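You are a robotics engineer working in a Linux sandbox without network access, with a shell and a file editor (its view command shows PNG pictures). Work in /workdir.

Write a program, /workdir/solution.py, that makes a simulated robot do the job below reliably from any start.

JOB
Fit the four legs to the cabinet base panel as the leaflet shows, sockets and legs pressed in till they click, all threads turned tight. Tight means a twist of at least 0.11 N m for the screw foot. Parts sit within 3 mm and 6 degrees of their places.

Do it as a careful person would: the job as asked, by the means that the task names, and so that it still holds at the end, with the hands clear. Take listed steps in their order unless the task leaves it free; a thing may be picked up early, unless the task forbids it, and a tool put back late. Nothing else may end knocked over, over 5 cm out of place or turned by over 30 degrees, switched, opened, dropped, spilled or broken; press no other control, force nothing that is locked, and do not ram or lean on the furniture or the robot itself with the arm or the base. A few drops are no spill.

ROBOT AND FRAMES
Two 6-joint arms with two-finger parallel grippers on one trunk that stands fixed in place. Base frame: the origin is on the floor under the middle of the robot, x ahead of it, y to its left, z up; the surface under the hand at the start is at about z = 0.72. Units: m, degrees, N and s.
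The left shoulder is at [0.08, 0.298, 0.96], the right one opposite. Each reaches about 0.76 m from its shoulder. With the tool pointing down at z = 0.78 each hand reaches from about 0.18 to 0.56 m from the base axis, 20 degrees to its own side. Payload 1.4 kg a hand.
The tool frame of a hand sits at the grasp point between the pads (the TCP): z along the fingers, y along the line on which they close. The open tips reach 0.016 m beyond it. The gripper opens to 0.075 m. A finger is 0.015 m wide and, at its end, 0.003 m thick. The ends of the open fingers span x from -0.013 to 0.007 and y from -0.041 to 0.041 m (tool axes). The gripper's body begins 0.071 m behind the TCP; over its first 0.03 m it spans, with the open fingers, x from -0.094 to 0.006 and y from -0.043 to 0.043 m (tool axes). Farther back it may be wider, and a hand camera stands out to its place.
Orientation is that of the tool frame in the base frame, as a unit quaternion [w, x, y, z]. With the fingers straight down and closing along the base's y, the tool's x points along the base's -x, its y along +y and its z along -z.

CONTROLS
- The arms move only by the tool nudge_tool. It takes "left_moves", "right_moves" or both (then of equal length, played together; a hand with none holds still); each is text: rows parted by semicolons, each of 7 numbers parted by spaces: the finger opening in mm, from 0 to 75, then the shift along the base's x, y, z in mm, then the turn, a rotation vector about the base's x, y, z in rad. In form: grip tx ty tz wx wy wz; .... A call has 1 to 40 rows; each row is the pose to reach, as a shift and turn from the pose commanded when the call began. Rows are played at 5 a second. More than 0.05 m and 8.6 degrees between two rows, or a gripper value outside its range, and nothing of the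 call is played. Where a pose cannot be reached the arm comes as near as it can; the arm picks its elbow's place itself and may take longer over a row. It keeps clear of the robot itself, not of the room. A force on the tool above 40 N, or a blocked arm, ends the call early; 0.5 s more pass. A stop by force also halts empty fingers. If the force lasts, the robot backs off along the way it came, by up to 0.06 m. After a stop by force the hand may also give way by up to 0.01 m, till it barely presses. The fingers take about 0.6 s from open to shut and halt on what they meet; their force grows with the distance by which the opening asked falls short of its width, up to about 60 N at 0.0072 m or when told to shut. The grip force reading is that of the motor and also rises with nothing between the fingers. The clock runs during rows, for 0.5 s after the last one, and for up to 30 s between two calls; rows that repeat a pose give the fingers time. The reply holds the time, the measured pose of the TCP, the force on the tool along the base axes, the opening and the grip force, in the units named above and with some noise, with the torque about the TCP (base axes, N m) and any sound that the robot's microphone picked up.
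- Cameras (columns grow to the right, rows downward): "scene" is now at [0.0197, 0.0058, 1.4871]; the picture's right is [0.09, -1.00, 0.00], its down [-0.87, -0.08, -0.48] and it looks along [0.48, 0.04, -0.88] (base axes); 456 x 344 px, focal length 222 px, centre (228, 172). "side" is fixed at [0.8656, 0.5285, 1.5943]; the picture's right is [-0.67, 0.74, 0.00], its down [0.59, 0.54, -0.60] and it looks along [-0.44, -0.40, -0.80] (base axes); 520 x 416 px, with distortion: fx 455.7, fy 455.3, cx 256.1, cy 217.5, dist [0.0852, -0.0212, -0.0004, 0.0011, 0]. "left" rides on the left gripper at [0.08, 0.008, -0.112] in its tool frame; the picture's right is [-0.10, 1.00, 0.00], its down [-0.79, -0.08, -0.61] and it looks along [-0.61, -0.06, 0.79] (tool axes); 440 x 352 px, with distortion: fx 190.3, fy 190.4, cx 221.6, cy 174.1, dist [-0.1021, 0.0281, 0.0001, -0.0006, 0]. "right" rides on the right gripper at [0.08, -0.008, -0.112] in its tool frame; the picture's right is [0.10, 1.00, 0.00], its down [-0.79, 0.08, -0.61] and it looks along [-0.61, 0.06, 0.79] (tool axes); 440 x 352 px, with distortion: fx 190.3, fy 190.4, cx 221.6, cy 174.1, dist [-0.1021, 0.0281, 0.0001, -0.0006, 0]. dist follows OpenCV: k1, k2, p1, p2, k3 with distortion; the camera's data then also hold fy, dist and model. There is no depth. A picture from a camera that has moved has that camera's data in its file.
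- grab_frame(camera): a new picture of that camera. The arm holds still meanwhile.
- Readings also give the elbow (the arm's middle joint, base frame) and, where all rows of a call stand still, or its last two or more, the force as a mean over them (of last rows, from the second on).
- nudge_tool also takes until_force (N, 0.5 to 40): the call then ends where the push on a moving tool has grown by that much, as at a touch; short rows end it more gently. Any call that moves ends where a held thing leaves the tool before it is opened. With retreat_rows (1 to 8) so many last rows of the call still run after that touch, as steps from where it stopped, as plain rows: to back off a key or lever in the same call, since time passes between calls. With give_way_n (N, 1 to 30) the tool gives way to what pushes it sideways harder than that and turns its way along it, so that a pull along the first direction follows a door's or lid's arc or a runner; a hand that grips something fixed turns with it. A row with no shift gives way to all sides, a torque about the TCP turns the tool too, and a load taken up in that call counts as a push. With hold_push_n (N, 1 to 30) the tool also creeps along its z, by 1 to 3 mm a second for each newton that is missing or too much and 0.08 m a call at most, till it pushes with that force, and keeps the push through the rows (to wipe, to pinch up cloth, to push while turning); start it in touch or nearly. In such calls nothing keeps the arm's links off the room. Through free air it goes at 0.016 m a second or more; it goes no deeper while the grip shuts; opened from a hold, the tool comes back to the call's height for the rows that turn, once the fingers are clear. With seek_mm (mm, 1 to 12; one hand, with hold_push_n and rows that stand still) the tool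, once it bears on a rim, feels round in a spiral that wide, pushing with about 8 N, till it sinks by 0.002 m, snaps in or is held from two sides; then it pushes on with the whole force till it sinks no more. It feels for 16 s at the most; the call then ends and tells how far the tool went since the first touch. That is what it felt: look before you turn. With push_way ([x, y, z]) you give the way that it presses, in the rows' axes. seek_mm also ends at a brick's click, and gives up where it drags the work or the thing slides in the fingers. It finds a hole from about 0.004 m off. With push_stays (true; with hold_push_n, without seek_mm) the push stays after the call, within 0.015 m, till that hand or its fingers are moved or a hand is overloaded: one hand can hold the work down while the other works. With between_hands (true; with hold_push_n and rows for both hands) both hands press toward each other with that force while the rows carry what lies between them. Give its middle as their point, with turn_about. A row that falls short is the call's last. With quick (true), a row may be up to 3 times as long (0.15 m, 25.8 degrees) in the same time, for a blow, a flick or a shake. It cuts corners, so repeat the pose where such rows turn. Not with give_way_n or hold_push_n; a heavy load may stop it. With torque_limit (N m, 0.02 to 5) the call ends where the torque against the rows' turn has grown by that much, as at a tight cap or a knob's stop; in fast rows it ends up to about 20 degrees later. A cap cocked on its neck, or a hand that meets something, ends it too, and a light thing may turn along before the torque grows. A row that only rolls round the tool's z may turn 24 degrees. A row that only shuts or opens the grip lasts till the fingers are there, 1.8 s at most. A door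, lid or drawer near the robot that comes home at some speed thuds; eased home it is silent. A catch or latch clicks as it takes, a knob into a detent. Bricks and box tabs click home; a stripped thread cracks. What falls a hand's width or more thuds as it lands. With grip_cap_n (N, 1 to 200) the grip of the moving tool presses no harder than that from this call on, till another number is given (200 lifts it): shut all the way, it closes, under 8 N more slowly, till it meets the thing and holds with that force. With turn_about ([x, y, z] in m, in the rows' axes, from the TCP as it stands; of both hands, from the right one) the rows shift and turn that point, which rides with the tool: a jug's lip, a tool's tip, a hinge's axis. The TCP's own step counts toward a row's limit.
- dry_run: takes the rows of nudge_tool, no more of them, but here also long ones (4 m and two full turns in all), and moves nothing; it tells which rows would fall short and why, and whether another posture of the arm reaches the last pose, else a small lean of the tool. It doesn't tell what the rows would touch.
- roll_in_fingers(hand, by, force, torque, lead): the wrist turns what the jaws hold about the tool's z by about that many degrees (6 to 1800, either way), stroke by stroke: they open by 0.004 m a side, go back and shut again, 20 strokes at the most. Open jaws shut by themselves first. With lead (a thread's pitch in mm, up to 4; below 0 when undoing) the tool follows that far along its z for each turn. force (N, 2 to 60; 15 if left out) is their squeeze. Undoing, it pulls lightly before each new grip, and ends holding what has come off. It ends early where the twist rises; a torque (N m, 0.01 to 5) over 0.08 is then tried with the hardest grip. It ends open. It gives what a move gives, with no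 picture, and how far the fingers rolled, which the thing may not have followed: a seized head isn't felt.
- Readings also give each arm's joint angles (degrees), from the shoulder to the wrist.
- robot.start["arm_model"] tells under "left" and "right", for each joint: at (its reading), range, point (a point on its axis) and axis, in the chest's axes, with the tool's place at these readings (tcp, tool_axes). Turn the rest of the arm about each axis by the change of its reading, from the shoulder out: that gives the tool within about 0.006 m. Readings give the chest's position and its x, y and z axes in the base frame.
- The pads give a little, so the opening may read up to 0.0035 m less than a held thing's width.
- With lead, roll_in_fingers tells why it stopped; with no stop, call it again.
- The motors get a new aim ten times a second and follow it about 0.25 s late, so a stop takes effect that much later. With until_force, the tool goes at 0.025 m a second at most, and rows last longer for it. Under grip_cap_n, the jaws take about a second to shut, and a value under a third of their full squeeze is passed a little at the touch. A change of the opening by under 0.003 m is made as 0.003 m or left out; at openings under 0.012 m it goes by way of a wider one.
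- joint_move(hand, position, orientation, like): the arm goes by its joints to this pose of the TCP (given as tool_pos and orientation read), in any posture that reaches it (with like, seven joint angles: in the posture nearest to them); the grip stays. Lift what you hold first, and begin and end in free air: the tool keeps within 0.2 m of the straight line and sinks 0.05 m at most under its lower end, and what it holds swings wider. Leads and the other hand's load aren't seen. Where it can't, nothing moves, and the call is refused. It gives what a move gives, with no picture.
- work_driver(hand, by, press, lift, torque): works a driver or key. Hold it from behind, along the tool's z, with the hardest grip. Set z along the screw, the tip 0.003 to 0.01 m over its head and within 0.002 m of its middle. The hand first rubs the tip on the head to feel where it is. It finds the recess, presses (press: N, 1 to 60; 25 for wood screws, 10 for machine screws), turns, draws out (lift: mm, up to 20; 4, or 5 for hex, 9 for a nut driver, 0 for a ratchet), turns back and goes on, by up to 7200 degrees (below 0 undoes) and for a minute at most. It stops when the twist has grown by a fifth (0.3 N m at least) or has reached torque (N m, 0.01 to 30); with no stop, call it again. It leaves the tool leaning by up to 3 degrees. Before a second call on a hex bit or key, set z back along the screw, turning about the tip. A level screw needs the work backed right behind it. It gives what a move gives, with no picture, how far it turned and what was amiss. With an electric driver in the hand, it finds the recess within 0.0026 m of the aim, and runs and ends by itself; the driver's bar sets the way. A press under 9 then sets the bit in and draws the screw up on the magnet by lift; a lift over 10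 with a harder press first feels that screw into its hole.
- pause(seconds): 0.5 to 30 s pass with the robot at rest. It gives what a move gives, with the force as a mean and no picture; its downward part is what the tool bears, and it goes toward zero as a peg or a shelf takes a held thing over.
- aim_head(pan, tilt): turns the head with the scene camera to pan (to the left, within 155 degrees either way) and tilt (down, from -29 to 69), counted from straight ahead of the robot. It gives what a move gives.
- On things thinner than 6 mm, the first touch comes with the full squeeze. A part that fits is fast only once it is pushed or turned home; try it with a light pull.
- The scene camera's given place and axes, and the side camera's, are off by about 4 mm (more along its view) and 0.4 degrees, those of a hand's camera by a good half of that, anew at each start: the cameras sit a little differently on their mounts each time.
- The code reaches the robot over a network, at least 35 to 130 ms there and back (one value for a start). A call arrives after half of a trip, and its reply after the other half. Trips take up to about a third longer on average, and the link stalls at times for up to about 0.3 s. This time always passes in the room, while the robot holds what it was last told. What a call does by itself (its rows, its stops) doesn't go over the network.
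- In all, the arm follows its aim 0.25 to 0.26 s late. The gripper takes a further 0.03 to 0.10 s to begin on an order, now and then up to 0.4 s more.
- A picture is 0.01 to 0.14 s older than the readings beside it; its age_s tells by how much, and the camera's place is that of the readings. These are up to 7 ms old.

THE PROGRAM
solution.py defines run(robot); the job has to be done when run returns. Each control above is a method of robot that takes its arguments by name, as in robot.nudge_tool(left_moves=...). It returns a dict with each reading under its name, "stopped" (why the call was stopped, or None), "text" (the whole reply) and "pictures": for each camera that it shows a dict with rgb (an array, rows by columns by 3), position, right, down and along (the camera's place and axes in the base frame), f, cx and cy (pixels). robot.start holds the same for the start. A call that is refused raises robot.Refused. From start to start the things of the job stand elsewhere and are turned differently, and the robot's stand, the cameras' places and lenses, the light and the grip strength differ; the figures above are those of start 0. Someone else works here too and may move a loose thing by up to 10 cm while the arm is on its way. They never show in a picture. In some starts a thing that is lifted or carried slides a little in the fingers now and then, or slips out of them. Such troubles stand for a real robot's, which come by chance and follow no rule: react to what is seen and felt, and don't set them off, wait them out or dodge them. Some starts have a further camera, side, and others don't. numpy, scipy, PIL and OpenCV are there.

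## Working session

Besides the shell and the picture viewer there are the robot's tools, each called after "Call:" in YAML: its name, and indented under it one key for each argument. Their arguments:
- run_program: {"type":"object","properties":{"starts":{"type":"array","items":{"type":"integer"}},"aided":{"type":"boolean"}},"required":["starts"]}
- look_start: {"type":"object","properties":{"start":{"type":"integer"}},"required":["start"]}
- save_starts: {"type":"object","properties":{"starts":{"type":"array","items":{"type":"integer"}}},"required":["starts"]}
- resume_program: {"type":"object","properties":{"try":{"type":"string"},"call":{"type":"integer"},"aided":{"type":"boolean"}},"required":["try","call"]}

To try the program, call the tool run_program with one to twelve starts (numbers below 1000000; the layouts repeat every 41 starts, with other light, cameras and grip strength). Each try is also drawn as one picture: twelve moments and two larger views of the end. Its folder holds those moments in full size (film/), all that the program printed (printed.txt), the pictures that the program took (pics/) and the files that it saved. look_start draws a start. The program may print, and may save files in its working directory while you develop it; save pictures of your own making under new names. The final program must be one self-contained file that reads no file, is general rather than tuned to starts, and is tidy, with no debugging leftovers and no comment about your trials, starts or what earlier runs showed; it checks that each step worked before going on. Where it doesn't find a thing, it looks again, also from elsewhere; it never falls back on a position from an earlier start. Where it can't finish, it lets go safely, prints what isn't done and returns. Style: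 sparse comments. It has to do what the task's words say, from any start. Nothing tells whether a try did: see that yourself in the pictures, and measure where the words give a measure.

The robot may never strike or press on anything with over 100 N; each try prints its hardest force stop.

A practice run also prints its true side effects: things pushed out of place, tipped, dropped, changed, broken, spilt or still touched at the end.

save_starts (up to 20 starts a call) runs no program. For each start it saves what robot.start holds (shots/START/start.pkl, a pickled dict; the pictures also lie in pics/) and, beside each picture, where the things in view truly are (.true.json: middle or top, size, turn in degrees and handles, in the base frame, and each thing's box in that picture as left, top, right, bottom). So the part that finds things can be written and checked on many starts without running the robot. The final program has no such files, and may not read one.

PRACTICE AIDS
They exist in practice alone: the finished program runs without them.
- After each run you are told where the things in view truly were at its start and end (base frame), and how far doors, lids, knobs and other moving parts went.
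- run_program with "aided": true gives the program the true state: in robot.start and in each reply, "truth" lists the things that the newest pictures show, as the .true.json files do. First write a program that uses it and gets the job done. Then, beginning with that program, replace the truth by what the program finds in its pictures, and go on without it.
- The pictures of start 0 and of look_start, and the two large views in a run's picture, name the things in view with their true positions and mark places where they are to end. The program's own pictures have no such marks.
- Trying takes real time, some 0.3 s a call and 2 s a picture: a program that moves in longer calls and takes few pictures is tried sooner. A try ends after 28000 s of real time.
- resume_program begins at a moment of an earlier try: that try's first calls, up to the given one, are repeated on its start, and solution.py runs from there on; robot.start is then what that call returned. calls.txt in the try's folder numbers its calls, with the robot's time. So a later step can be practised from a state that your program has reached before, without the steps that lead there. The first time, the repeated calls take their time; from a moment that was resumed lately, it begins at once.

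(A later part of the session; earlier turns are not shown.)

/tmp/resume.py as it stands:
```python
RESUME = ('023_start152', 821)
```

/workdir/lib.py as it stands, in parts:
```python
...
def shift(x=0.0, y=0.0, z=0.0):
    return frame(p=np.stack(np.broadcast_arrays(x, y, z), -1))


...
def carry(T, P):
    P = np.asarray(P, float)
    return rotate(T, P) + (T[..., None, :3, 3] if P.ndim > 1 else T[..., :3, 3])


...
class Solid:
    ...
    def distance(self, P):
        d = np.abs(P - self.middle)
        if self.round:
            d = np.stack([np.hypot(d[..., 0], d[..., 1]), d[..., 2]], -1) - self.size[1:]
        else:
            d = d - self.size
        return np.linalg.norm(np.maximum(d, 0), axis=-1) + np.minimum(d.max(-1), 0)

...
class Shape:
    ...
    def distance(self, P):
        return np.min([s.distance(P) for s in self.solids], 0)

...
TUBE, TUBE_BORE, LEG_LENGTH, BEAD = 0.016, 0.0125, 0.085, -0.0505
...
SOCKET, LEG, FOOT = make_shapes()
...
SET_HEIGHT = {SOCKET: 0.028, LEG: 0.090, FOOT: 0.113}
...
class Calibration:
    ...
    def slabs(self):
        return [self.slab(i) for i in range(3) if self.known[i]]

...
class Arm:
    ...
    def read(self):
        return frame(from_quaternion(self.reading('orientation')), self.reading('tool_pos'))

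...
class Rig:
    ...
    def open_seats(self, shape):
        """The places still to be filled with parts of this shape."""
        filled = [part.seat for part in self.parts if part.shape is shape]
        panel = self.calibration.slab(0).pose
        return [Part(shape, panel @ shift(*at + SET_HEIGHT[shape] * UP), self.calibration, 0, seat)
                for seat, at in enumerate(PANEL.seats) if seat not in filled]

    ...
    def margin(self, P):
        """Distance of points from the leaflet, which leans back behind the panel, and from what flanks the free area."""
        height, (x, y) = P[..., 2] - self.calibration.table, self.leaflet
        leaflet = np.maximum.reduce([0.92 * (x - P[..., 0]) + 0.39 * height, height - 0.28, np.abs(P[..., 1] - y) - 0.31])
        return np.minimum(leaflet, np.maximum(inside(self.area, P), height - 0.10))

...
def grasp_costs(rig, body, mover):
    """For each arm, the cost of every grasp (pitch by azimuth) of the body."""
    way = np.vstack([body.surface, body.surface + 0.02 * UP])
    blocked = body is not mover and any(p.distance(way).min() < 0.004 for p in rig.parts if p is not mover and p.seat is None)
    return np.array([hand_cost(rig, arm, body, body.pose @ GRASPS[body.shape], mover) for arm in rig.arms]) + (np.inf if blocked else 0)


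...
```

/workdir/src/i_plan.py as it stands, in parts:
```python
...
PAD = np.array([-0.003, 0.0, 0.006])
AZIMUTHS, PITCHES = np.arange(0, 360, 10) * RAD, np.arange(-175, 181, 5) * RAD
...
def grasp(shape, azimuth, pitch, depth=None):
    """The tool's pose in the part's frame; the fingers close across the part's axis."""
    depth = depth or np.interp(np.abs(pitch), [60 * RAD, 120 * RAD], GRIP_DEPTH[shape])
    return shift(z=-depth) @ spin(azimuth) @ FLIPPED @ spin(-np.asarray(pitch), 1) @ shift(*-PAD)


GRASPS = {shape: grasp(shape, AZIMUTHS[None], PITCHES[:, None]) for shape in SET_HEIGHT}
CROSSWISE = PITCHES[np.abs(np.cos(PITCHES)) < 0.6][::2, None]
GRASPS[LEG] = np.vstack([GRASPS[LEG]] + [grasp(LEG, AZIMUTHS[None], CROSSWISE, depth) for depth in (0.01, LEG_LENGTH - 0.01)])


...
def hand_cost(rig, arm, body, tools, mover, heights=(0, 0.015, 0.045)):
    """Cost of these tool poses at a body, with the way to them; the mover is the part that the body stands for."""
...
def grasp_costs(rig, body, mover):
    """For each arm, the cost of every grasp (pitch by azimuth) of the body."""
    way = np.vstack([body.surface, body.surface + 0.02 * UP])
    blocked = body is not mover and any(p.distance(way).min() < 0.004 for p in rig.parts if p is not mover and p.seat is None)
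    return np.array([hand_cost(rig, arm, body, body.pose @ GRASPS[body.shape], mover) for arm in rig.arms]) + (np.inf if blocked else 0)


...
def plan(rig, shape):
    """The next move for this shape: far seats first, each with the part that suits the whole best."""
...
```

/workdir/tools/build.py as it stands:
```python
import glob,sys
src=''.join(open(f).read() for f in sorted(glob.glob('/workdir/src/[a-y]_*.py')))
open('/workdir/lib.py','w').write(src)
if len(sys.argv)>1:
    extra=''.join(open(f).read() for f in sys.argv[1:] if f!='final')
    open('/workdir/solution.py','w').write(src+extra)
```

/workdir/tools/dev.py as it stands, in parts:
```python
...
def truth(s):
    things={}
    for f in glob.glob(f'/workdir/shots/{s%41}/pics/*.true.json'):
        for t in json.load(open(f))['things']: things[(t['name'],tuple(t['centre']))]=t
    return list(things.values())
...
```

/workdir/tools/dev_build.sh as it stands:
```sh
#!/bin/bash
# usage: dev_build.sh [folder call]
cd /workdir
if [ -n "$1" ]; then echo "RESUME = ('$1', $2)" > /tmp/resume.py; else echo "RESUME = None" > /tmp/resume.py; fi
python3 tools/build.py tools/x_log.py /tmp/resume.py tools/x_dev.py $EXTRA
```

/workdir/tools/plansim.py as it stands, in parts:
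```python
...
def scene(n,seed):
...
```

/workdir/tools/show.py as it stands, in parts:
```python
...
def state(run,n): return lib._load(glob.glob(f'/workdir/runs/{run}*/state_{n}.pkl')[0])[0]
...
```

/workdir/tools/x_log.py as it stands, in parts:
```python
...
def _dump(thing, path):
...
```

View /workdir/v/a.png

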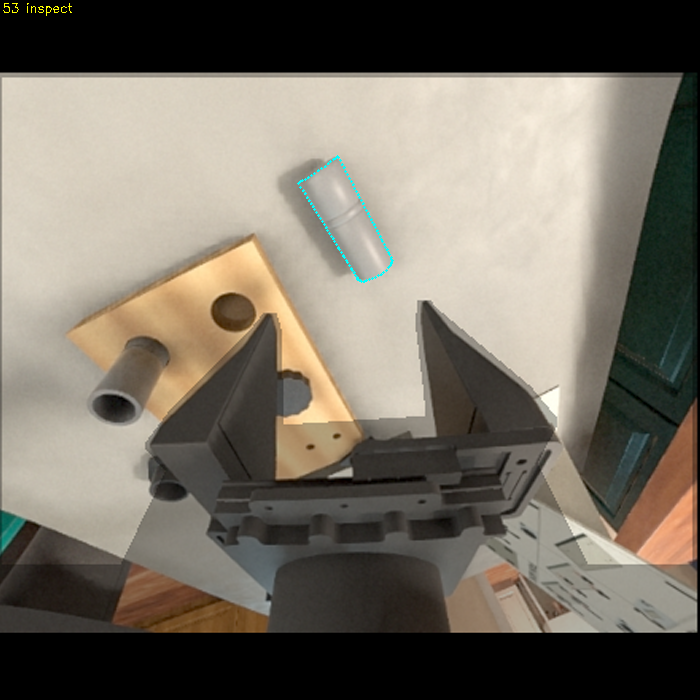

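```bash
cd /workdir && python3 - <<'E'
p='src/i_plan.py'; s=open(p).read()
s=s.replace('''GRASPS[LEG] = np.vstack([GRASPS[LEG]] + [grasp(LEG, AZIMUTHS[None], CROSSWISE, depth) for depth in (0.01, LEG_LENGTH - 0.01)])
''','''GRASPS[LEG] = np.vstack([GRASPS[LEG], grasp(LEG, AZIMUTHS[None], CROSSWISE) @ shift(z=-0.006)]
                        + [grasp(LEG, AZIMUTHS[None], CROSSWISE, depth) for depth in (0.01, LEG_LENGTH - 0.01)])
''')
s=s.replace('''    return np.array([hand_cost(rig, arm, body, body.pose @ GRASPS[body.shape], mover) for arm in rig.arms]) + (np.inf if blocked else 0)
''','''    shallow = 150 * np.linalg.norm(carry(GRASPS[body.shape], PAD)[..., :2], axis=-1)
    costs = np.array([hand_cost(rig, arm, body, body.pose @ GRASPS[body.shape], mover) for arm in rig.arms])
    return costs + (np.inf if blocked else shallow)
''')
open(p,'w').write(s)
E
python3 tools/build.py; cd tools; cat > t49.py <<'E'
from cases import *
for run,n in [('023_start162',380),('023_start162',395),('023_start162',411),('020_start161',196),('023_start162',466)]:
    rig=state(run,n); t0=time.process_time()
    try:
        m=plan(rig,LEG); print(run,n,m.arm.side,m.part.middle,m.goal.seat,m.goal.middle,round(m.cost,2),carry(m.hold,PAD)*1000,time.process_time()-t0)
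    except Setback as e: print(run,n,e)
E
python3 t49.py; cat plansim.py
```

```text
023_start162 380 left [0.66 0.36 0.74] None [0.32 0.1  0.74] 4.72 [  2.99  -5.18 -37.89] 8.073291323
023_start162 395 left [0.66 0.36 0.74] None [0.32 0.1  0.74] 4.79 [  1.04   5.89 -37.89] 8.082470812999999
023_start162 411 left [0.66 0.36 0.74] None [0.32 0.1  0.74] 4.66 [ -2.99   5.18 -37.89] 8.177511962999997
020_start161 196 right [ 0.55 -0.54  0.74] None [0.26 0.04 0.74] 4.37 [  0.   0. -10.] 8.322998900000002
023_start162 466 left [0.32 0.1  0.74] 2 [0.6  0.03 0.79] 2.13 [  0.   0. -18.] 0.424103946999999
from cases import *
import lib
class R:
    def __init__(s,st): s.start=st
def scene(n,seed):
    rng=np.random.default_rng(seed+100*n); st=start(n); rig=Rig(R(st)); cal=rig.calibration; T=truth(n)
    panel=[t for t in T if 'panel' in t['name']][0]; boards=sorted([t for t in T if 'parts board' in t['name']],key=lambda t:-t['centre'][1])
    if len(boards)<2 or sum(t['name'] in KIND for t in T)<12: return None
    for i,t in enumerate([panel]+boards): cal.place_slab(i,[*t['centre'][:2],t['yaw']*RAD])
    v=View(st['pictures']['scene']); rig.leaflet=cal.slab(0).surface[:,0].max()+.015,cal.slab(0).middle[1]
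    y=round(boards[0]['centre'][1]*20)/20-.35
    rig.area=np.array([[0,1,y+.62],[0,-1,.60-y]])
    for t in T:
        if t['name'] not in KIND: continue
        shape=KIND[t['name']]; c=np.array(t['centre']); opts=[]
        for a in (np.arange(0,360,5)*RAD if t['tilt']>3 else [0]):
            for sp in ([t['yaw']*RAD] if t['tilt']<=3 else [0,np.pi/2] if shape is SOCKET else [0]):
                Rm=(spin(a)@spin(t['tilt']*RAD,1)@spin(sp))[:3,:3]; b=Body(shape,frame(Rm,c-Rm@shape.middle))
                g=min([s.distance(b.surface).min() for s in cal.slabs()]+[1])
                opts.append((min(g,0)*1000 if shape is not SOCKET else -abs(g)*1000,a,b))
        best=max(o[0] for o in opts); opts=[o for o in opts if o[0]>best-.7]
        if shape is LEG and len(opts)>1 and seed<2: opts=[o for o in opts if np.cos(o[1]-t['yaw']*RAD-seed*np.pi)>.995] or opts
        b=opts[rng.integers(len(opts))][2]
        rig.parts.append(Part(shape,b.pose,cal,rig.slab_under(c)))
    return rig
def f(a):
    n,seed=a; rig=scene(n,seed); out=[]; t0=time.process_time()
    if rig is None: return f'{n} incomplete'
    try:
        for k in range(22):
            shape=next((s for s in SET_HEIGHT if rig.open_seats(s)),None)
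            if shape is None: break
            m=plan(rig,shape); rig.parts.remove(m.part); rig.parts.append(m.goal)
            if m.goal.seat is None: out.append(f'{m.part.shape.name[0].upper()}{angle_between(m.goal.axis,UP)/RAD:.0f}:{m.cost:.0f}')
            elif m.cost>3.5: out.append(f'{shape.name[0]}:{m.cost:.0f}')
            if shape is FOOT and m.goal.seat is not None:
                r=best_stroke(rig,m.goal)
                if r[3]<80*RAD: out.append(f'stroke{r[3]/RAD:.0f}')
        else: out.append('LOOP')
    except Setback as e: out.append(repr(e))
    return f"{n}/{seed} {' '.join(out)} ({time.process_time()-t0:.0f}s)"
if __name__=='__main__':
    from multiprocessing import Pool
    print('; '.join(Pool(2).map(f,[(n,s) for s in eval(sys.argv[2]) for n in eval(sys.argv[1])],1)))
```

```bash
cd /workdir/tools && OMP_NUM_THREADS=1 timeout 570 python3 plansim.py '[12,14,17,24,28,29,30,39,3,5,33,36]' '[0,1]'
```

```text
12 incomplete; 14 incomplete; 17/0 L90:2 (44s); 24/0 F55:2 (40s); 28 incomplete; 29/0 L90:3 (41s); 30 incomplete; 39 incomplete; 3/0 Setback('no foot can be brought to its place') (35s); 5 incomplete; 33/0  (31s); 36/0  (39s); 12 incomplete; 14 incomplete; 17/1  (31s); 24/1  (30s); 28 incomplete; 29/1  (30s); 30 incomplete; 39 incomplete; 3/1 L90:2 (49s); 5 incomplete; 33/1  (32s); 36/1 L90:4 (55s)
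```

```bash
cd /workdir/tools && cat > t50.py <<'E'
from plansim import *
n,seed=int(sys.argv[1]),int(sys.argv[2])
rig=scene(n,seed)
print([(t['name'],t['centre'],t['tilt'],t['yaw']) for t in truth(n) if 'foot' in t['name'] or 'board' in t['name'] or 'panel' in t['name']])
for k in range(22):
    shape=next((s for s in SET_HEIGHT if rig.open_seats(s)),None)
    if shape is None: break
    keep=list(rig.parts)
    try: m=plan(rig,shape)
    except Setback as e:
        rig.parts=keep
        for p in rig.parts:
            if p.shape is shape and p.seat is None:
                print(p.middle,p.axis,grasp_costs(rig,p,p).min(), [round(s.distance(p.surface).min()*1000,1) for s in rig.calibration.slabs()],rig.margin(p.middle))
                print([(s.seat,grasp_costs(rig,s,p).min()) for s in rig.open_seats(shape)])
        lib._dump((rig,{}),'/tmp/rig.pkl')
        break
    rig.parts.remove(m.part); rig.parts.append(m.goal)
    print(shape.name,m.part.middle,m.goal.seat,round(m.cost,1))
E
OMP_NUM_THREADS=1 python3 t50.py 3 0
```

```text
[('cabinet base panel', [0.489, -0.052, 0.729], 0, -89.0), ('screw foot', [0.419, 0.34, 0.744], 0, -5.0), ('screw foot', [0.563, 0.315, 0.737], 55, -102.0), ('screw foot', [0.507, -0.397, 0.744], 0, -179.0), ('screw foot', [0.427, -0.398, 0.744], 0, -179.0), ('pine parts board', [0.459, 0.337, 0.733], 0, -5.0), ('brown parts board', [0.467, -0.398, 0.733], 0, -179.0)]
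socket [0.34 0.27 0.74] 1 0.7
socket [ 0.51 -0.24  0.75] 3 0.3
socket [0.49 0.24 0.76] 0 0.0
socket [ 0.43 -0.16  0.76] 2 0.0
leg [0.51 0.42 0.77] 1 0.6
leg [ 0.28 -0.48  0.74] 3 2.1
leg [0.43 0.43 0.77] 0 0.0
leg [ 0.51 -0.48  0.77] 2 0.1
foot [ 0.51 -0.4   0.74] 3 0.9
foot [0.42 0.34 0.74] 0 0.4
foot [ 0.43 -0.4   0.74] 2 0.3
[0.56 0.32 0.74] [-0.07 -0.82  0.57] inf [np.float64(158.7), np.float64(2.5), np.float64(554.8)] 0.056999999999999995
[(1, np.float64(0.44444444444444425))]
```

```bash
cd /workdir && grep -E "inspect|PLAN|SETBACK|END" runs/019_start85/dev.txt | cut -c1-170 | tail -22; tools/dev_build.sh; cp -r src bak/src_0900
```

```text
19 41s inspect [0.259, -0.463, 0.743] None None
30 66s inspect [0.28, 0.589, 0.743] None None
36 77s inspect [0.352, 0.588, 0.743] None None
36 77s END real 75
```

Call:
run_program:
  starts: [168,170,173,175,179,182,183,185,189,192]
  aided: true

```text
start 168: the program ran to its end; ended at 1543 s after 958 calls; force stops 0; side effects: none; picture: runs/027_start168/film.png
truly, at the start (base frame, m): cabinet base panel middle [0.49, -0.05, 0.729], turned -90.0 degrees; leg socket middle [0.367, 0.152, 0.742], turned 97.0 degrees; leg socket middle [0.543, 0.171, 0.756], turned 65.0 degrees; leg socket middle [0.534, -0.293, 0.756], turned -177.0 degrees; leg socket middle [0.339, -0.15, 0.739], turned -146.0 degrees; cabinet leg middle [0.425, 0.383, 0.767], turned 0.0 degrees; cabinet leg middle [0.505, 0.383, 0.767], turned 0.0 degrees; cabinet leg middle [0.543, -0.469, 0.767], turned -177.0 degrees; cabinet leg middle [0.463, -0.473, 0.767], turned -177.0 degrees; screw foot middle [0.425, 0.295, 0.744], turned 0.0 degrees; screw foot middle [0.505, 0.295, 0.744], turned 0.0 degrees; screw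 foot middle [0.539, -0.381, 0.744], turned -177.0 degrees; screw foot middle [0.459, -0.385, 0.744], turned -177.0 degrees; blue plug middle [0.33, 0.738, 0.738], turned 180.0 degrees; green plug middle [0.37, 0.738, 0.738], turned -180.0 degrees; lighting board middle [0.485, 0.765, 0.767], turned -180.0 degrees
truly, at the end (base frame, m): cabinet base panel middle [0.491, -0.05, 0.729], turned -90.0 degrees; leg socket middle [0.429, 0.08, 0.747], turned 90.0 degrees; leg socket middle [0.553, 0.08, 0.747], turned -89.0 degrees; leg socket middle [0.554, -0.18, 0.747], turned -90.0 degrees; leg socket middle [0.43, -0.18, 0.747], turned -90.0 degrees; cabinet leg middle [0.429, 0.08, 0.786], turned 90.0 degrees; cabinet leg middle [0.553, 0.08, 0.786], turned 40.0 degrees; cabinet leg middle [0.554, -0.18, 0.786], turned -150.0 degrees; cabinet leg middle [0.43, -0.18, 0.786], turned -150.0 degrees; screw foot middle [0.429, 0.08, 0.825], turned 140.0 degrees; screw foot middle [0.553, 0.08, 0.825], turned 21.0 degrees; screw foot middle [0.554, -0.18, 0.825], turned 160.0 degrees; screw foot middle [0.43, -0.18, 0.825], turned -88.0 degrees
All sockets and legs have clicked and all feet are tight.

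start 170: the program ran to its end; ended at 1626 s after 1068 calls; force stops 0; side effects: none; picture: runs/027_start170/film.png
truly, at the start (base frame, m): cabinet base panel middle [0.49, -0.05, 0.729], turned -90.0 degrees; leg socket middle [0.335, 0.154, 0.739], turned 166.0 degrees; leg socket middle [0.505, 0.207, 0.756], turned 0.0 degrees; leg socket middle [0.507, -0.25, 0.746], turned -180.0 degrees; leg socket middle [0.414, -0.238, 0.746], turned 112.0 degrees; cabinet leg middle [0.425, 0.383, 0.767], turned 0.0 degrees; cabinet leg middle [0.505, 0.383, 0.767], turned 0.0 degrees; cabinet leg middle [0.505, -0.483, 0.767], turned -180.0 degrees; cabinet leg middle [0.425, -0.483, 0.767], turned -180.0 degrees; screw foot middle [0.425, 0.295, 0.744], turned 0.0 degrees; screw foot middle [0.57, 0.323, 0.737], turned -59.0 degrees; screw foot middle [0.505, -0.395, 0.744], turned -180.0 degrees; screw foot middle [0.425, -0.395, 0.744], turned -180.0 degrees; brown parts board middle [0.465, -0.395, 0.733], turned -180.0 degrees; blue plug middle [0.33, 0.738, 0.738], turned 180.0 degrees; green plug middle [0.37, 0.738, 0.738], turned -180.0 degrees
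truly, at the end (base frame, m): cabinet base panel middle [0.49, -0.051, 0.729], turned -90.0 degrees; leg socket middle [0.429, 0.079, 0.747], turned 89.0 degrees; leg socket middle [0.553, 0.078, 0.747], turned -91.0 degrees; leg socket middle [0.551, -0.182, 0.747], turned 90.0 degrees; leg socket middle [0.427, -0.181, 0.747], turned 90.0 degrees; cabinet leg middle [0.429, 0.079, 0.786], turned 110.0 degrees; cabinet leg middle [0.553, 0.078, 0.786], turned -51.0 degrees; cabinet leg middle [0.551, -0.182, 0.786], turned -160.0 degrees; cabinet leg middle [0.427, -0.181, 0.786], turned 90.0 degrees; screw foot middle [0.429, 0.079, 0.825], turned 10.0 degrees; screw foot middle [0.553, 0.078, 0.825], turned -120.0 degrees; screw foot middle [0.551, -0.182, 0.825], turned -171.0 degrees; screw foot middle [0.427, -0.181, 0.825], turned -130.0 degrees; blue plug middle [0.33, 0.738, 0.738], turned 180.0 degrees
All sockets and legs have clicked and all feet are tight.

start 173: the program ran to its end; ended at 1725 s after 1099 calls; force stops 0; side effects: none; picture: runs/027_start173/film.png
truly, at the start (base frame, m): cabinet base panel middle [0.547, -0.008, 0.729], turned -89.0 degrees; leg socket middle [0.408, 0.267, 0.738], turned -90.0 degrees; leg socket middle [0.62, 0.252, 0.738], turned 87.0 degrees; leg socket middle [0.555, -0.257, 0.756], turned -180.0 degrees; leg socket middle [0.467, -0.159, 0.757], turned -165.0 degrees; cabinet leg middle [0.474, 0.438, 0.767], turned 0.0 degrees; cabinet leg middle [0.554, 0.438, 0.767], turned 0.0 degrees; cabinet leg middle [0.555, -0.433, 0.767], turned -180.0 degrees; cabinet leg middle [0.475, -0.433, 0.767], turned -180.0 degrees; screw foot middle [0.473, 0.35, 0.744], turned 0.0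 degrees; screw foot middle [0.553, 0.35, 0.744], turned 0.0 degrees; screw foot middle [0.555, -0.345, 0.744], turned -180.0 degrees; screw foot middle [0.475, -0.345, 0.744], turned -180.0 degrees; brown parts board middle [0.515, -0.345, 0.733], turned -180.0 degrees; pine parts board middle [0.513, 0.35, 0.733], turned 0.0 degrees
truly, at the end (base frame, m): cabinet base panel middle [0.549, -0.01, 0.729], turned -90.0 degrees; leg socket middle [0.611, 0.12, 0.747], turned -90.0 degrees; leg socket middle [0.487, 0.12, 0.747], turned 91.0 degrees; leg socket middle [0.611, -0.14, 0.747], turned -90.0 degrees; leg socket middle [0.487, -0.14, 0.747], turned 90.0 degrees; cabinet leg middle [0.487, 0.12, 0.786], turned 20.0 degrees; cabinet leg middle [0.611, 0.12, 0.786], turned -30.0 degrees; cabinet leg middle [0.611, -0.14, 0.786], turned -140.0 degrees; cabinet leg middle [0.487, -0.14, 0.786], turned -150.0 degrees; screw foot middle [0.487, 0.12, 0.825], turned 30.0 degrees; screw foot middle [0.611, 0.12, 0.825], turned 20.0 degrees; screw foot middle [0.611, -0.14, 0.825], turned 161.0 degrees; screw foot middle [0.487, -0.14, 0.825], turned 24.0 degrees
All sockets and legs have clicked and all feet are tight.

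start 175: the program ran to its end; ended at 1767 s after 1153 calls; force stops 0; side effects: none; picture: runs/027_start175/film.png
truly, at the start (base frame, m): cabinet base panel middle [0.53, -0.055, 0.729], turned -90.0 degrees; leg socket middle [0.397, 0.245, 0.739], turned -169.0 degrees; leg socket middle [0.555, 0.207, 0.756], turned 0.0 degrees; leg socket middle [0.543, -0.312, 0.756], turned 180.0 degrees; leg socket middle [0.448, -0.245, 0.743], turned 0.0 degrees; cabinet leg middle [0.475, 0.383, 0.767], turned 0.0 degrees; cabinet leg middle [0.555, 0.383, 0.767], turned 0.0 degrees; cabinet leg middle [0.542, -0.488, 0.767], turned 180.0 degrees; cabinet leg middle [0.462, -0.487, 0.767], turned 180.0 degrees; screw foot middle [0.475, 0.295, 0.744], turned 0.0 degrees; screw foot middle [0.555, 0.295, 0.744], turned 0.0 degrees; screw foot middle [0.61, -0.377, 0.737], turned 98.0 degrees; screw foot middle [0.462, -0.399, 0.744], turned 180.0 degrees; blue plug middle [0.38, 0.738, 0.738], turned 180.0 degrees; green plug middle [0.42, 0.738, 0.738], turned -180.0 degrees; brown parts board middle [0.502, -0.399, 0.733], turned 180.0 degrees
truly, at the end (base frame, m): cabinet base panel middle [0.531, -0.055, 0.729], turned -90.0 degrees; leg socket middle [0.469, 0.075, 0.747], turned -90.0 degrees; leg socket middle [0.593, 0.076, 0.747], turned -90.0 degrees; leg socket middle [0.47, -0.185, 0.747], turned 90.0 degrees; leg socket middle [0.594, -0.184, 0.747], turned 90.0 degrees; cabinet leg middle [0.469, 0.075, 0.786], turned 130.0 degrees; cabinet leg middle [0.593, 0.076, 0.786], turned -100.0 degrees; cabinet leg middle [0.594, -0.184, 0.786], turned 170.0 degrees; cabinet leg middle [0.47, -0.185, 0.786], turned -139.0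 degrees; screw foot middle [0.469, 0.075, 0.825], turned -39.0 degrees; screw foot middle [0.593, 0.076, 0.825], turned -18.0 degrees; screw foot middle [0.594, -0.184, 0.825], turned 130.0 degrees; screw foot middle [0.47, -0.185, 0.825], turned -80.0 degrees; blue plug middle [0.23, 0.738, 0.738], turned -180.0 degrees
All sockets and legs have clicked and all feet are tight.

start 179: the program ran to its end; ended at 1678 s after 1051 calls; force stops 0; side effects: none; picture: runs/027_start179/film.png
truly, at the start (base frame, m): cabinet base panel middle [0.49, -0.05, 0.729], turned -90.0 degrees; leg socket middle [0.342, 0.167, 0.739], turned -42.0 degrees; leg socket middle [0.473, 0.15, 0.753], turned 26.0 degrees; leg socket middle [0.505, -0.307, 0.756], turned 180.0 degrees; leg socket middle [0.361, -0.259, 0.741], turned 56.0 degrees; cabinet leg middle [0.455, 0.447, 0.763], turned -106.0 degrees; cabinet leg middle [0.505, 0.383, 0.767], turned 0.0 degrees; cabinet leg middle [0.505, -0.483, 0.767], turned 180.0 degrees; cabinet leg middle [0.425, -0.483, 0.767], turned 180.0 degrees; screw foot middle [0.425, 0.295, 0.744], turned 0.0 degrees; screw foot middle [0.505, 0.295, 0.744], turned 0.0 degrees; screw foot middle [0.505, -0.395, 0.744], turned 180.0 degrees; screw foot middle [0.425, -0.395, 0.744], turned 180.0 degrees; brown parts board middle [0.465, -0.395, 0.733], turned 180.0 degrees; pine parts board middle [0.465, 0.295, 0.733], turned 0.0 degrees; blue plug middle [0.33, 0.738, 0.738], turned 180.0 degrees
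truly, at the end (base frame, m): cabinet base panel middle [0.49, -0.049, 0.729], turned -90.0 degrees; leg socket middle [0.427, 0.08, 0.747], turned -90.0 degrees; leg socket middle [0.551, 0.081, 0.747], turned 91.0 degrees; leg socket middle [0.553, -0.179, 0.747], turned -89.0 degrees; leg socket middle [0.429, -0.179, 0.747], turned 90.0 degrees; cabinet leg middle [0.427, 0.08, 0.786], turned 20.0 degrees; cabinet leg middle [0.551, 0.081, 0.786], turned -50.0 degrees; cabinet leg middle [0.553, -0.179, 0.786], turned -149.0 degrees; cabinet leg middle [0.429, -0.179, 0.786], turned -139.0 degrees; screw foot middle [0.427, 0.08, 0.825], turned -69.0 degrees; screw foot middle [0.551, 0.081, 0.825], turned 1.0 degrees; screw foot middle [0.553, -0.179, 0.825], turned -140.0 degrees; screw foot middle [0.429, -0.179, 0.825], turned -178.0 degrees; blue plug middle [0.33, 0.738, 0.738], turned 180.0 degrees
All sockets and legs have clicked and all feet are tight.

start 182: the program ran to its end; ended at 1754 s after 1109 calls; force stops 0; side effects: none; picture: runs/027_start182/film.png
truly, at the start (base frame, m): cabinet base panel middle [0.49, 0.0, 0.729], turned -90.0 degrees; leg socket middle [0.42, 0.202, 0.753], turned 172.0 degrees; leg socket middle [0.505, 0.257, 0.756], turned 0.0 degrees; leg socket middle [0.505, -0.257, 0.756], turned -180.0 degrees; leg socket middle [0.363, -0.18, 0.739], turned 100.0 degrees; cabinet leg middle [0.425, 0.433, 0.767], turned 0.0 degrees; cabinet leg middle [0.505, 0.433, 0.767], turned 0.0 degrees; cabinet leg middle [0.505, -0.433, 0.767], turned -180.0 degrees; cabinet leg middle [0.425, -0.433, 0.767], turned -180.0 degrees; screw foot middle [0.425, 0.345, 0.744], turned 0.0 degrees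; screw foot middle [0.572, 0.332, 0.737], turned 157.0 degrees; screw foot middle [0.505, -0.345, 0.744], turned 180.0 degrees; screw foot middle [0.425, -0.345, 0.744], turned 180.0 degrees; pine parts board middle [0.465, 0.345, 0.733], turned 0.0 degrees; brown parts board middle [0.465, -0.345, 0.733], turned -180.0 degrees; cabinet leaflet middle [0.756, -0.016, 0.853], turned -80.0 degrees
truly, at the end (base frame, m): cabinet base panel middle [0.492, 0.0, 0.729], turned -90.0 degrees; leg socket middle [0.43, 0.13, 0.747], turned -90.0 degrees; leg socket middle [0.554, 0.13, 0.747], turned 90.0 degrees; leg socket middle [0.554, -0.13, 0.747], turned -90.0 degrees; leg socket middle [0.43, -0.13, 0.747], turned 90.0 degrees; cabinet leg middle [0.43, 0.13, 0.786], turned 90.0 degrees; cabinet leg middle [0.554, 0.13, 0.786], turned -20.0 degrees; cabinet leg middle [0.554, -0.13, 0.786], turned -100.0 degrees; cabinet leg middle [0.43, -0.13, 0.786], turned 90.0 degrees; screw foot middle [0.43, 0.13, 0.825], turned 110.0 degrees; screw foot middle [0.554, 0.13, 0.825], turned 130.0 degrees; screw foot middle [0.554, -0.13, 0.825], turned 170.0 degrees; screw foot middle [0.43, -0.13, 0.825], turned 70.0 degrees
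All sockets and legs have clicked and all feet are tight.

start 183: the program ran to its end; ended at 1817 s after 1227 calls; force stops 0; side effects: none; picture: runs/027_start183/film.png
truly, at the start (base frame, m): cabinet base panel middle [0.542, -0.061, 0.729], turned -92.0 degrees; leg socket middle [0.4, 0.199, 0.739], turned 92.0 degrees; leg socket middle [0.555, 0.207, 0.756], turned 0.0 degrees; leg socket middle [0.555, -0.307, 0.756], turned -180.0 degrees; leg socket middle [0.408, -0.198, 0.739], turned 81.0 degrees; cabinet leg middle [0.475, 0.383, 0.767], turned 0.0 degrees; cabinet leg middle [0.555, 0.383, 0.767], turned 0.0 degrees; cabinet leg middle [0.555, -0.483, 0.767], turned -180.0 degrees; cabinet leg middle [0.475, -0.483, 0.767], turned -180.0 degrees; screw foot middle [0.475, 0.295, 0.744], turned 0.0 degrees; screw foot middle [0.555, 0.295, 0.744], turned 0.0 degrees; screw foot middle [0.555, -0.395, 0.744], turned -180.0 degrees; screw foot middle [0.475, -0.395, 0.744], turned -180.0 degrees; blue plug middle [0.38, 0.738, 0.738], turned 180.0 degrees; green plug middle [0.42, 0.738, 0.738], turned -180.0 degrees; green plug middle [0.51, 0.738, 0.738], turned 180.0 degrees
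truly, at the end (base frame, m): cabinet base panel middle [0.544, -0.061, 0.729], turned -92.0 degrees; leg socket middle [0.486, 0.071, 0.747], turned -92.0 degrees; leg socket middle [0.61, 0.068, 0.747], turned -91.0 degrees; leg socket middle [0.602, -0.192, 0.747], turned -91.0 degrees; leg socket middle [0.478, -0.189, 0.747], turned 88.0 degrees; cabinet leg middle [0.486, 0.071, 0.786], turned 128.0 degrees; cabinet leg middle [0.61, 0.068, 0.786], turned -92.0 degrees; cabinet leg middle [0.602, -0.192, 0.786], turned -152.0 degrees; cabinet leg middle [0.478, -0.189, 0.786], turned -142.0 degrees; screw foot middle [0.486, 0.071, 0.825], turned -111.0 degrees; screw foot middle [0.61, 0.068, 0.825], turned -44.0 degrees; screw foot middle [0.602, -0.192, 0.825], turned 148.0 degrees; screw foot middle [0.478, -0.189, 0.825], turned 58.0 degrees
Setback: the socket did not go in
All sockets and legs have clicked and all feet are tight.

start 185: the program ran to its end; ended at 1653 s after 1031 calls; force stops 0; side effects: none; picture: runs/027_start185/film.png
truly, at the start (base frame, m): cabinet base panel middle [0.49, -0.1, 0.729], turned -90.0 degrees; leg socket middle [0.36, 0.119, 0.741], turned 110.0 degrees; leg socket middle [0.505, 0.157, 0.756], turned 0.0 degrees; leg socket middle [0.532, -0.303, 0.753], turned 165.0 degrees; leg socket middle [0.376, -0.283, 0.746], turned 80.0 degrees; cabinet leg middle [0.425, 0.333, 0.767], turned 0.0 degrees; cabinet leg middle [0.505, 0.333, 0.767], turned 0.0 degrees; cabinet leg middle [0.505, -0.533, 0.767], turned 180.0 degrees; cabinet leg middle [0.425, -0.533, 0.767], turned -180.0 degrees; screw foot middle [0.425, 0.245, 0.744], turned 0.0 degrees; screw foot middle [0.505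, 0.245, 0.744], turned 0.0 degrees; screw foot middle [0.505, -0.445, 0.744], turned 180.0 degrees; screw foot middle [0.425, -0.445, 0.744], turned 180.0 degrees; brown parts board middle [0.465, -0.445, 0.733], turned 180.0 degrees; blue plug middle [0.33, 0.688, 0.738], turned 180.0 degrees; green plug middle [0.37, 0.688, 0.738], turned -180.0 degrees
truly, at the end (base frame, m): cabinet base panel middle [0.491, -0.1, 0.729], turned -90.0 degrees; leg socket middle [0.429, 0.03, 0.747], turned -90.0 degrees; leg socket middle [0.553, 0.03, 0.747], turned -90.0 degrees; leg socket middle [0.553, -0.23, 0.747], turned -90.0 degrees; leg socket middle [0.429, -0.23, 0.747], turned 90.0 degrees; cabinet leg middle [0.429, 0.03, 0.786], turned 90.0 degrees; cabinet leg middle [0.553, 0.03, 0.786], turned 20.0 degrees; cabinet leg middle [0.553, -0.23, 0.786], turned -150.0 degrees; cabinet leg middle [0.429, -0.23, 0.786], turned 90.0 degrees; screw foot middle [0.429, 0.03, 0.825], turned 30.0 degrees; screw foot middle [0.553, 0.03, 0.825], turned 31.0 degrees; screw foot middle [0.553, -0.23, 0.825], turned 49.0 degrees; screw foot middle [0.429, -0.23, 0.825], turned 10.0 degrees; blue plug middle [0.18, 0.688, 0.738], turned -180.0 degrees; blue plug middle [0.33, 0.688, 0.738], turned 180.0 degrees; blue lead middle [0.255, 0.793, 0.735]
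All sockets and legs have clicked and all feet are tight.

start 189: the program ran to its end; ended at 1814 s after 1126 calls; force stops 0; side effects: none; picture: runs/027_start189/film.png
truly, at the start (base frame, m): cabinet base panel middle [0.54, 0.05, 0.729], turned -90.0 degrees; leg socket middle [0.386, 0.342, 0.739], turned 32.0 degrees; leg socket middle [0.619, 0.276, 0.739], turned 91.0 degrees; leg socket middle [0.6, -0.151, 0.753], turned 111.0 degrees; leg socket middle [0.436, -0.145, 0.752], turned 162.0 degrees; cabinet leg middle [0.475, 0.483, 0.767], turned 0.0 degrees; cabinet leg middle [0.555, 0.483, 0.767], turned 0.0 degrees; cabinet leg middle [0.555, -0.383, 0.767], turned -180.0 degrees; cabinet leg middle [0.475, -0.383, 0.767], turned -180.0 degrees; screw foot middle [0.475, 0.395, 0.744], turned 0.0 degrees; screw foot middle [0.555, 0.395, 0.744], turned 0.0 degrees; screw foot middle [0.581, -0.453, 0.737], turned -169.0 degrees; screw foot middle [0.475, -0.295, 0.744], turned -180.0 degrees; brown parts board middle [0.515, -0.295, 0.733], turned -180.0 degrees; pine parts board middle [0.515, 0.395, 0.733], turned 0.0 degrees; blue plug middle [0.23, 0.838, 0.738], turned -180.0 degrees
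truly, at the end (base frame, m): cabinet base panel middle [0.544, 0.051, 0.729], turned -90.0 degrees; leg socket middle [0.481, 0.18, 0.747], turned 91.0 degrees; leg socket middle [0.605, 0.181, 0.747], turned 90.0 degrees; leg socket middle [0.607, -0.079, 0.747], turned 90.0 degrees; leg socket middle [0.483, -0.08, 0.747], turned 91.0 degrees; cabinet leg middle [0.481, 0.18, 0.786], turned -40.0 degrees; cabinet leg middle [0.605, 0.181, 0.786], turned -48.0 degrees; cabinet leg middle [0.607, -0.079, 0.786], turned -160.0 degrees; cabinet leg middle [0.483, -0.08, 0.786], turned -84.0 degrees; screw foot middle [0.481, 0.18, 0.825], turned -79.0 degrees; screw foot middle [0.605, 0.181, 0.825], turned 21.0 degrees; screw foot middle [0.483, -0.08, 0.825], turned -121.0 degrees; screw foot middle [0.607, -0.079, 0.825], turned 126.0 degrees
All sockets and legs have clicked and all feet are tight.

start 192: the program ran to its end; ended at 1772 s after 1137 calls; force stops 0; side effects: none; picture: runs/027_start192/film.png
truly, at the start (base frame, m): cabinet base panel middle [0.54, -0.096, 0.729], turned -89.0 degrees; leg socket middle [0.407, 0.1, 0.741], turned -88.0 degrees; leg socket middle [0.593, 0.109, 0.754], turned 81.0 degrees; leg socket middle [0.53, -0.349, 0.756], turned -179.0 degrees; leg socket middle [0.483, -0.203, 0.757], turned 20.0 degrees; cabinet leg middle [0.464, 0.335, 0.767], turned 1.0 degrees; cabinet leg middle [0.544, 0.337, 0.767], turned 1.0 degrees; cabinet leg middle [0.534, -0.525, 0.767], turned -179.0 degrees; cabinet leg middle [0.454, -0.527, 0.767], turned -179.0 degrees; screw foot middle [0.466, 0.247, 0.744], turned 1.0 degrees; screw foot middle [0.546, 0.249, 0.744], turned 1.0 degrees;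 screw foot middle [0.532, -0.437, 0.744], turned -179.0 degrees; screw foot middle [0.452, -0.439, 0.744], turned -179.0 degrees; brown parts board middle [0.492, -0.438, 0.733], turned -179.0 degrees; pine parts board middle [0.506, 0.248, 0.733], turned 1.0 degrees
truly, at the end (base frame, m): cabinet base panel middle [0.54, -0.097, 0.729], turned -89.0 degrees; leg socket middle [0.477, 0.032, 0.747], turned 91.0 degrees; leg socket middle [0.601, 0.034, 0.747], turned 91.0 degrees; leg socket middle [0.604, -0.226, 0.747], turned -89.0 degrees; leg socket middle [0.48, -0.228, 0.747], turned 91.0 degrees; cabinet leg middle [0.477, 0.032, 0.786], turned -119.0 degrees; cabinet leg middle [0.601, 0.034, 0.786], turned -69.0 degrees; cabinet leg middle [0.604, -0.226, 0.786], turned -179.0 degrees; cabinet leg middle [0.48, -0.228, 0.786], turned -149.0 degrees; screw foot middle [0.477, 0.032, 0.825], turned -9.0 degrees; screw foot middle [0.601, 0.034, 0.825], turned -15.0 degrees; screw foot middle [0.604, -0.226, 0.825], turned 143.0 degrees; screw foot middle [0.48, -0.228, 0.825], turned 21.0 degrees; blue plug middle [0.23, 0.688, 0.738], turned -180.0 degrees; blue plug middle [0.38, 0.688, 0.738], turned 180.0 degrees; blue lead middle [0.305, 0.793, 0.735]
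All sockets and legs have clicked and all feet are tight.
```

```bash
cd /workdir; grep -n -B42 -A32 "SETBACK" runs/027_start183/dev.txt | cut -c1-210
```

```text
16-73 127s   lean 12 [-1.6  0.  -6.  -0.   0.4  0.2] F [-1.8  1.8 23.6] M [-0.04  0.27 -0.06]
17-75 131s   lean 0 [ 0.7 -0.7 -1.2 -0.1  0.1  0.3] F [-6.1  2.9  4.9] M [-0.06 -0.07  0.01]
18-77 134s   push 1  [ 0.7 -0.7 -1.2] -> [ 0.6 -1.1 -1.  -0.1  0.1  0.2] F [-2.3  0.4  4.1]
19-81 140s -- state 81 real 200
20-81 140s PLAN right socket[0.555, -0.306, 0.756]/0 -> 0 socket[0.6, -0.192, 0.748]/0 cost 1.01 pitch 20 tool tilts [20, 20] cpu 3.2
21-86 154s   confirm True 0.92/137 [-0.1 -0.4  0.7 -0.  -0.  -0.1] TRUE[1.2 0.3 0.1] tilt 0 est 0.0
22-98 166s   confirm True 0.83/120 [-0.2  0.3  0.3 -0.  -0.  -0.1] TRUE[ 1.6 -0.  -0.1] tilt 0 est 0.0
23-105 173s   in hand True 0.81/97 [-0.2 -0.1 -0.1 -0.   0.1 -0. ] w 40.4 0:0.95/41 2:0.79/119 TRUE[ 3.3  0.9 -1. ] tilt 0 est 0.2
24-108 178s   in hand True 0.83/98 [-0.   0.   0.   0.   0.   0.2] w 40.4 0:0.94/129 2:0.78/32 TRUE[-0.3  0.5 -0.8] tilt 0 est 0.4
25-112 183s   in hand True 0.80/98 [-0.   0.  -0.  -0.  -0.   0.1] w 40.4 0:0.94/107 2:0.76/31 TRUE[-0.4  0.3 -0.4] tilt 0 est 0.1
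26-121 196s   push 4  [ 1.1 -0.2 13.2] -> [ 1.  -0.6  0.7 -0.   0.4 -0. ] F [-5.9  0.   7.1]
27-122 197s   ! {} None snap [-5.1, -1.2, 22.4]
28-123 199s   lean 12 [-1.1 -1.  -3.8 -0.2  0.6  0. ] F [-5.2  0.9 21.5] M [-0.02 -0.05  0.03]
29-125 202s   lean 0 [ 0.6 -0.  -0.2 -0.1  0.6  0.2] F [-3.2 -1.1  4. ] M [-0.02 -0.09  0.02]
30-127 205s   push 1  [ 0.6 -0.  -0.2] -> [ 0.6  0.1  0.  -0.1  0.6  0.2] F [ 0.  -0.3  4.4]
31-131 211s -- state 131 real 281
32-131 211s PLAN left socket[0.401, 0.199, 0.739]/0 -> 3 socket[0.485, 0.072, 0.748]/0 cost 0.08 pitch 5 tool tilts [5, 5] cpu 2.3
33-136 223s   confirm True 0.73/138 [-0.3 -0.1 -0.1 -0.  -0.   0.6] TRUE[-1.6 -0.1  0.4] tilt 0 est 0.0
34-141 229s   confirm True 0.69/125 [ 0.6  0.2 -0.3  0.   0.  -0.1] TRUE[-1.9 -0.3  0.7] tilt 0 est 0.0
35-146 234s   in hand True 0.70/101 [ 0.   0.   0.1 -0.   0.1 -0.3] w 40.4 0:0.91/127 1:0.98/28 TRUE[-1.7 -0.7  1. ] tilt 1 est 0.2
36-150 239s   in hand True 0.68/101 [-0.   0.1  0.  -0.   0.1 -0.1] w 40.4 0:0.97/80 1:0.98/87 TRUE[-0.6 -1.2  1.4] tilt 0 est 0.4
37-153 242s   in hand True 0.67/101 [-0.   0.   0.  -0.   0.1  0.1] w 40.4 0:0.98/75 1:0.97/79 TRUE[-0.8 -0.9  1.3] tilt 1 est 0.5
38-160 250s   push 4  [-0.1 -0.4 13.7] -> [ 0.1 -0.4  7.9 -0.1 -0.   0.2] F [1.  0.  6.7]
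39-162 253s   push 9  [ 0.1 -0.4  7.9] -> [-0.  -0.5  7.1 -0.2  0.2  0.4] F [-2.2  2.3 10.3]
40-168 259s   in hand True 0.63/99 [-0.7  0.  -0.4 -0.1 -0.  -1.2] w 40.0 0:0.97/76 1:0.72/80 TRUE[-0.3  0.1  1.4] tilt 1 est 0.3
41-177 269s   push 4  [ 1.5  1.  12.8] -> [ 0.9  1.1  7.6 -0.3  0.2 -0.2] F [-3.7  1.6  6. ]
42-179 272s   push 9  [0.9 1.1 7.6] -> [ 0.1  0.6  7.  -0.6  0.4 -0.3] F [ 0.4  0.  11. ]
43-184 277s   in hand True 0.67/98 [-0.2 -0.  -0.1 -0.1  0.  -1.5] w 39.6 0:0.99/72 1:0.78/78 TRUE[ 0.3 -0.6  1.3] tilt 1 est 0.1
44-193 288s   push 4  [-1.4 -0.9 13.5] -> [-1.5 -1.8  8.3 -0.5  0.1 -0.2] F [ 4.  -0.5  5.2]
45-195 290s   push 9  [-1.5 -1.8  8.3] -> [-1.8 -1.6  7.  -0.4  0.1 -0.2] F [-2.9  1.4 10.1]
46-200 295s   in hand True 0.69/98 [-0.  -0.1  0.  -0.1 -0.  -1.1] w 39.6 0:0.98/78 1:0.81/72 TRUE[ 0.  -0.7  1.3] tilt 1 est 0.3
47-209 306s   push 4  [-1.5  2.6 12.1] -> [-1.4  2.5  7.9 -0.3  0.1  0. ] F [-2.1  1.   5.2]
48-211 308s   push 9  [-1.4  2.5  7.9] -> [-2.3  1.7  6.6 -0.4  0.3 -0.1] F [-4.4  1.4 11.8]
49-217 314s   in hand True 0.68/99 [-0.   0.1  0.  -0.  -0.  -0.7] w 39.6 0:1.00/72 1:0.79/74 TRUE[-0.4 -1.   0.8] tilt 1 est 0.3
50-226 324s   push 4  [-0.2 -1.7 12.1] -> [-0.1 -1.7  8.3 -0.2  0.2  0. ] F [ 4.4 -2.2  6.5]
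51-228 327s   push 9  [-0.1 -1.7  8.3] -> [-0.4 -1.6  7.3 -0.2  0.4  0. ] F [-1.2  2.1 11.1]
52-233 332s   in hand True 0.70/100 [-0.  -0.1  0.  -0.   0.  -0.5] w 39.6 0:0.98/74 1:0.76/72 TRUE[-0.2 -0.9  0.8] tilt 1 est 0.2
53-241 342s   push 4  [ 5.   1.5 14.9] -> [ 3.7  1.5  7.7 -0.4  0.2 -0.4] F [-1.6  1.   6.1]
54-243 344s   push 9  [3.7 1.5 7.7] -> [ 3.3  1.6  6.7 -0.4  0.3 -0.3] F [-2.8  1.4  9.7]
55-248 349s   in hand True 0.72/100 [-0.  -0.   0.  -0.  -0.  -0.3] w 39.6 0:0.98/75 1:0.77/73 TRUE[-0.3 -0.3  1.2] tilt 0 est 0.3
56-253 356s   push 4  [-3.2 -1.6 13.3] -> [-3.2 -1.8  8.  -0.1 -0.3  0.1] F [ 3.9 -2.1  7.3]
57-255 358s   push 9  [-3.2 -1.8  8. ] -> [-3.4 -1.7  7.3 -0.1 -0.2  0.1] F [ 1.5  0.  11.2]
58:257 361s SETBACK Setback('the socket did not go in')
59-259 364s -- state 259 real 508
60-262 369s   in hand True 0.76/100 [-0.  -0.   0.  -0.1 -0.  -0.3] w 39.6 0:0.81/92 1:0.92/67 TRUE[1.2 0.4 0.8] tilt 1 est 0.3
61-268 378s   push 2  [0.2 0.2 4.5] -> [-0.6 -0.  -0.4  0.  -0.  -0.4] F [-1.9  0.8  0.9]
62-278 389s inspect [0.335, 0.115, 0.743] socket[0.335, 0.116, 0.74]/0 0.80 TRUE[-1.7 -0.5 -0.4] tilt 0 est 0.0
63-278 389s -- state 278 real 542
64-281 400s overview 0:0.95/327 1:0.98/152 2:0.90/153 missing []
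65-281 400s -- state 281 real 550
66-281 400s PLAN left socket[0.335, 0.116, 0.74]/0 -> 3 socket[0.484, 0.071, 0.748]/0 cost 0.01 pitch 0 tool tilts [0, 0] cpu 2.2
67-285 408s   confirm True 0.86/139 [-0.5 -0.  -0.8 -0.  -0.   0.3] TRUE[-2.  -1.   0.4] tilt 0 est 0.0
68-290 414s   confirm True 0.76/125 [ 0.2 -0.  -0.4 -0.  -0.  -0.1] TRUE[-2.1 -1.   0.8] tilt 0 est 0.0
69-295 419s   look 0:0.54/11 1:0.98/85 2:0.79/50
70-295 419s   in hand True 0.74/93 [-0.4  0.1 -0.2  0.  -0.  -0.1] w 39.2 0:0.54/11 1:0.98/85 2:0.79/50 TRUE[-2.  -1.3  0.8] tilt 0 est 0.3
71-298 424s   in hand True 0.78/93 [-0.  0.  0.  0. -0. -0.] w 39.2 0:0.90/212 1:0.84/35 2:0.92/73 TRUE[0.7 2.1 0.7] tilt 0 est 0.2
72-301 427s   in hand True 0.78/93 [-0. -0.  0.  0.  0.  0.] w 39.2 0:0.90/206 1:0.82/35 2:0.89/74 TRUE[1.4 1.4 1.4] tilt 0 est 0.3
73-309 437s   push 4  [-1.6  0.7 11.6] -> [-0.6 -0.5 -0.9 -0.4  0.   0.1] F [ 1.4 -2.8  7.1]
74-310 439s   ! {} None snap [-1.2, -2.4, 20.6]
75-311 440s   lean 12 [-2.1 -0.6 -4.8  0.1  0.4  0.1] F [-0.7 -2.5 20.5] M [-0.43  0.02 -0.05]
76-313 442s   lean 0 [-0.5 -0.9 -2.1 -0.1 -0.1  0.1] F [-0.9 -0.8  4.2] M [-0.05 -0.14 -0.06]
77-315 445s   push 1  [-0.5 -0.9 -2.1] -> [-0.5 -0.9 -2.1 -0.1 -0.1  0.1] F [-0.6 -1.4  3.7]
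78-319 450s -- state 319 real 618
79-319 450s PLAN right socket[0.408, -0.197, 0.74]/25 -> 1 socket[0.477, -0.189, 0.748]/0 cost 0.26 pitch -5 tool tilts [22, 5] cpu 0.8
80-327 465s   confirm True 0.83/156 [ 0.4  0.4  0.1 -0.7  0.3  1.1] TRUE[ 0.8  0.3 -0.2] tilt 26 est 25.2
81-336 474s   confirm True 0.81/122 [ 0.5  0.1 -0.5 -0.6 -0.4 -0.2] TRUE[0.5 0.6 0.2] tilt 26 est 25.6
82-344 482s   in hand True 0.75/103 [ 0.1 -0.2  0.1  0.  -0.  -0.4] w 40.4 0:0.95/106 2:0.97/36 TRUE[-0.4  0.8  0.1] tilt 25 est 25.5
83-347 486s   in hand True 0.76/102 [ 0.   0.1  0.  -0.   0.1  0.2] w 40.4 0:0.99/73 2:0.93/68 TRUE[1.6 0.6 0.8] tilt 0 est 0.6
84-350 488s   in hand True 0.76/104 [-0.  0.  0. -0.  0.  0.] w 40.4 0:0.99/64 2:0.91/62 TRUE[0.3 0.9 0.8] tilt 1 est 0.4
85-360 500s   push 4  [ 0.7  0.4 13.2] -> [-0.2  0.1  0.1 -0.2  0.1  0.1] F [-2.6 -0.5  6.8]
86-361 502s   ! {} None snap [0.3, -1.5, 19.1]
87-362 503s   lean 12 [-1.2  0.1 -3.5  0.6  0.5 -0.1] F [-0.3 -0.8 18.1] M [-0.19 -0.13  0.1 ]
88-364 506s   lean 0 [-0.7  0.8 -0.8  0.6  0.1 -0.1] F [ 0.8 -0.2  4.6] M [0.04 0.26 0.06]
89-366 508s   push 1  [-0.7  0.8 -0.8] -> [-0.8  0.8 -0.8  0.4  0.  -0.1] F [ 1.6 -0.3  5.1]
90-370 513s -- state 370 real 688
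```

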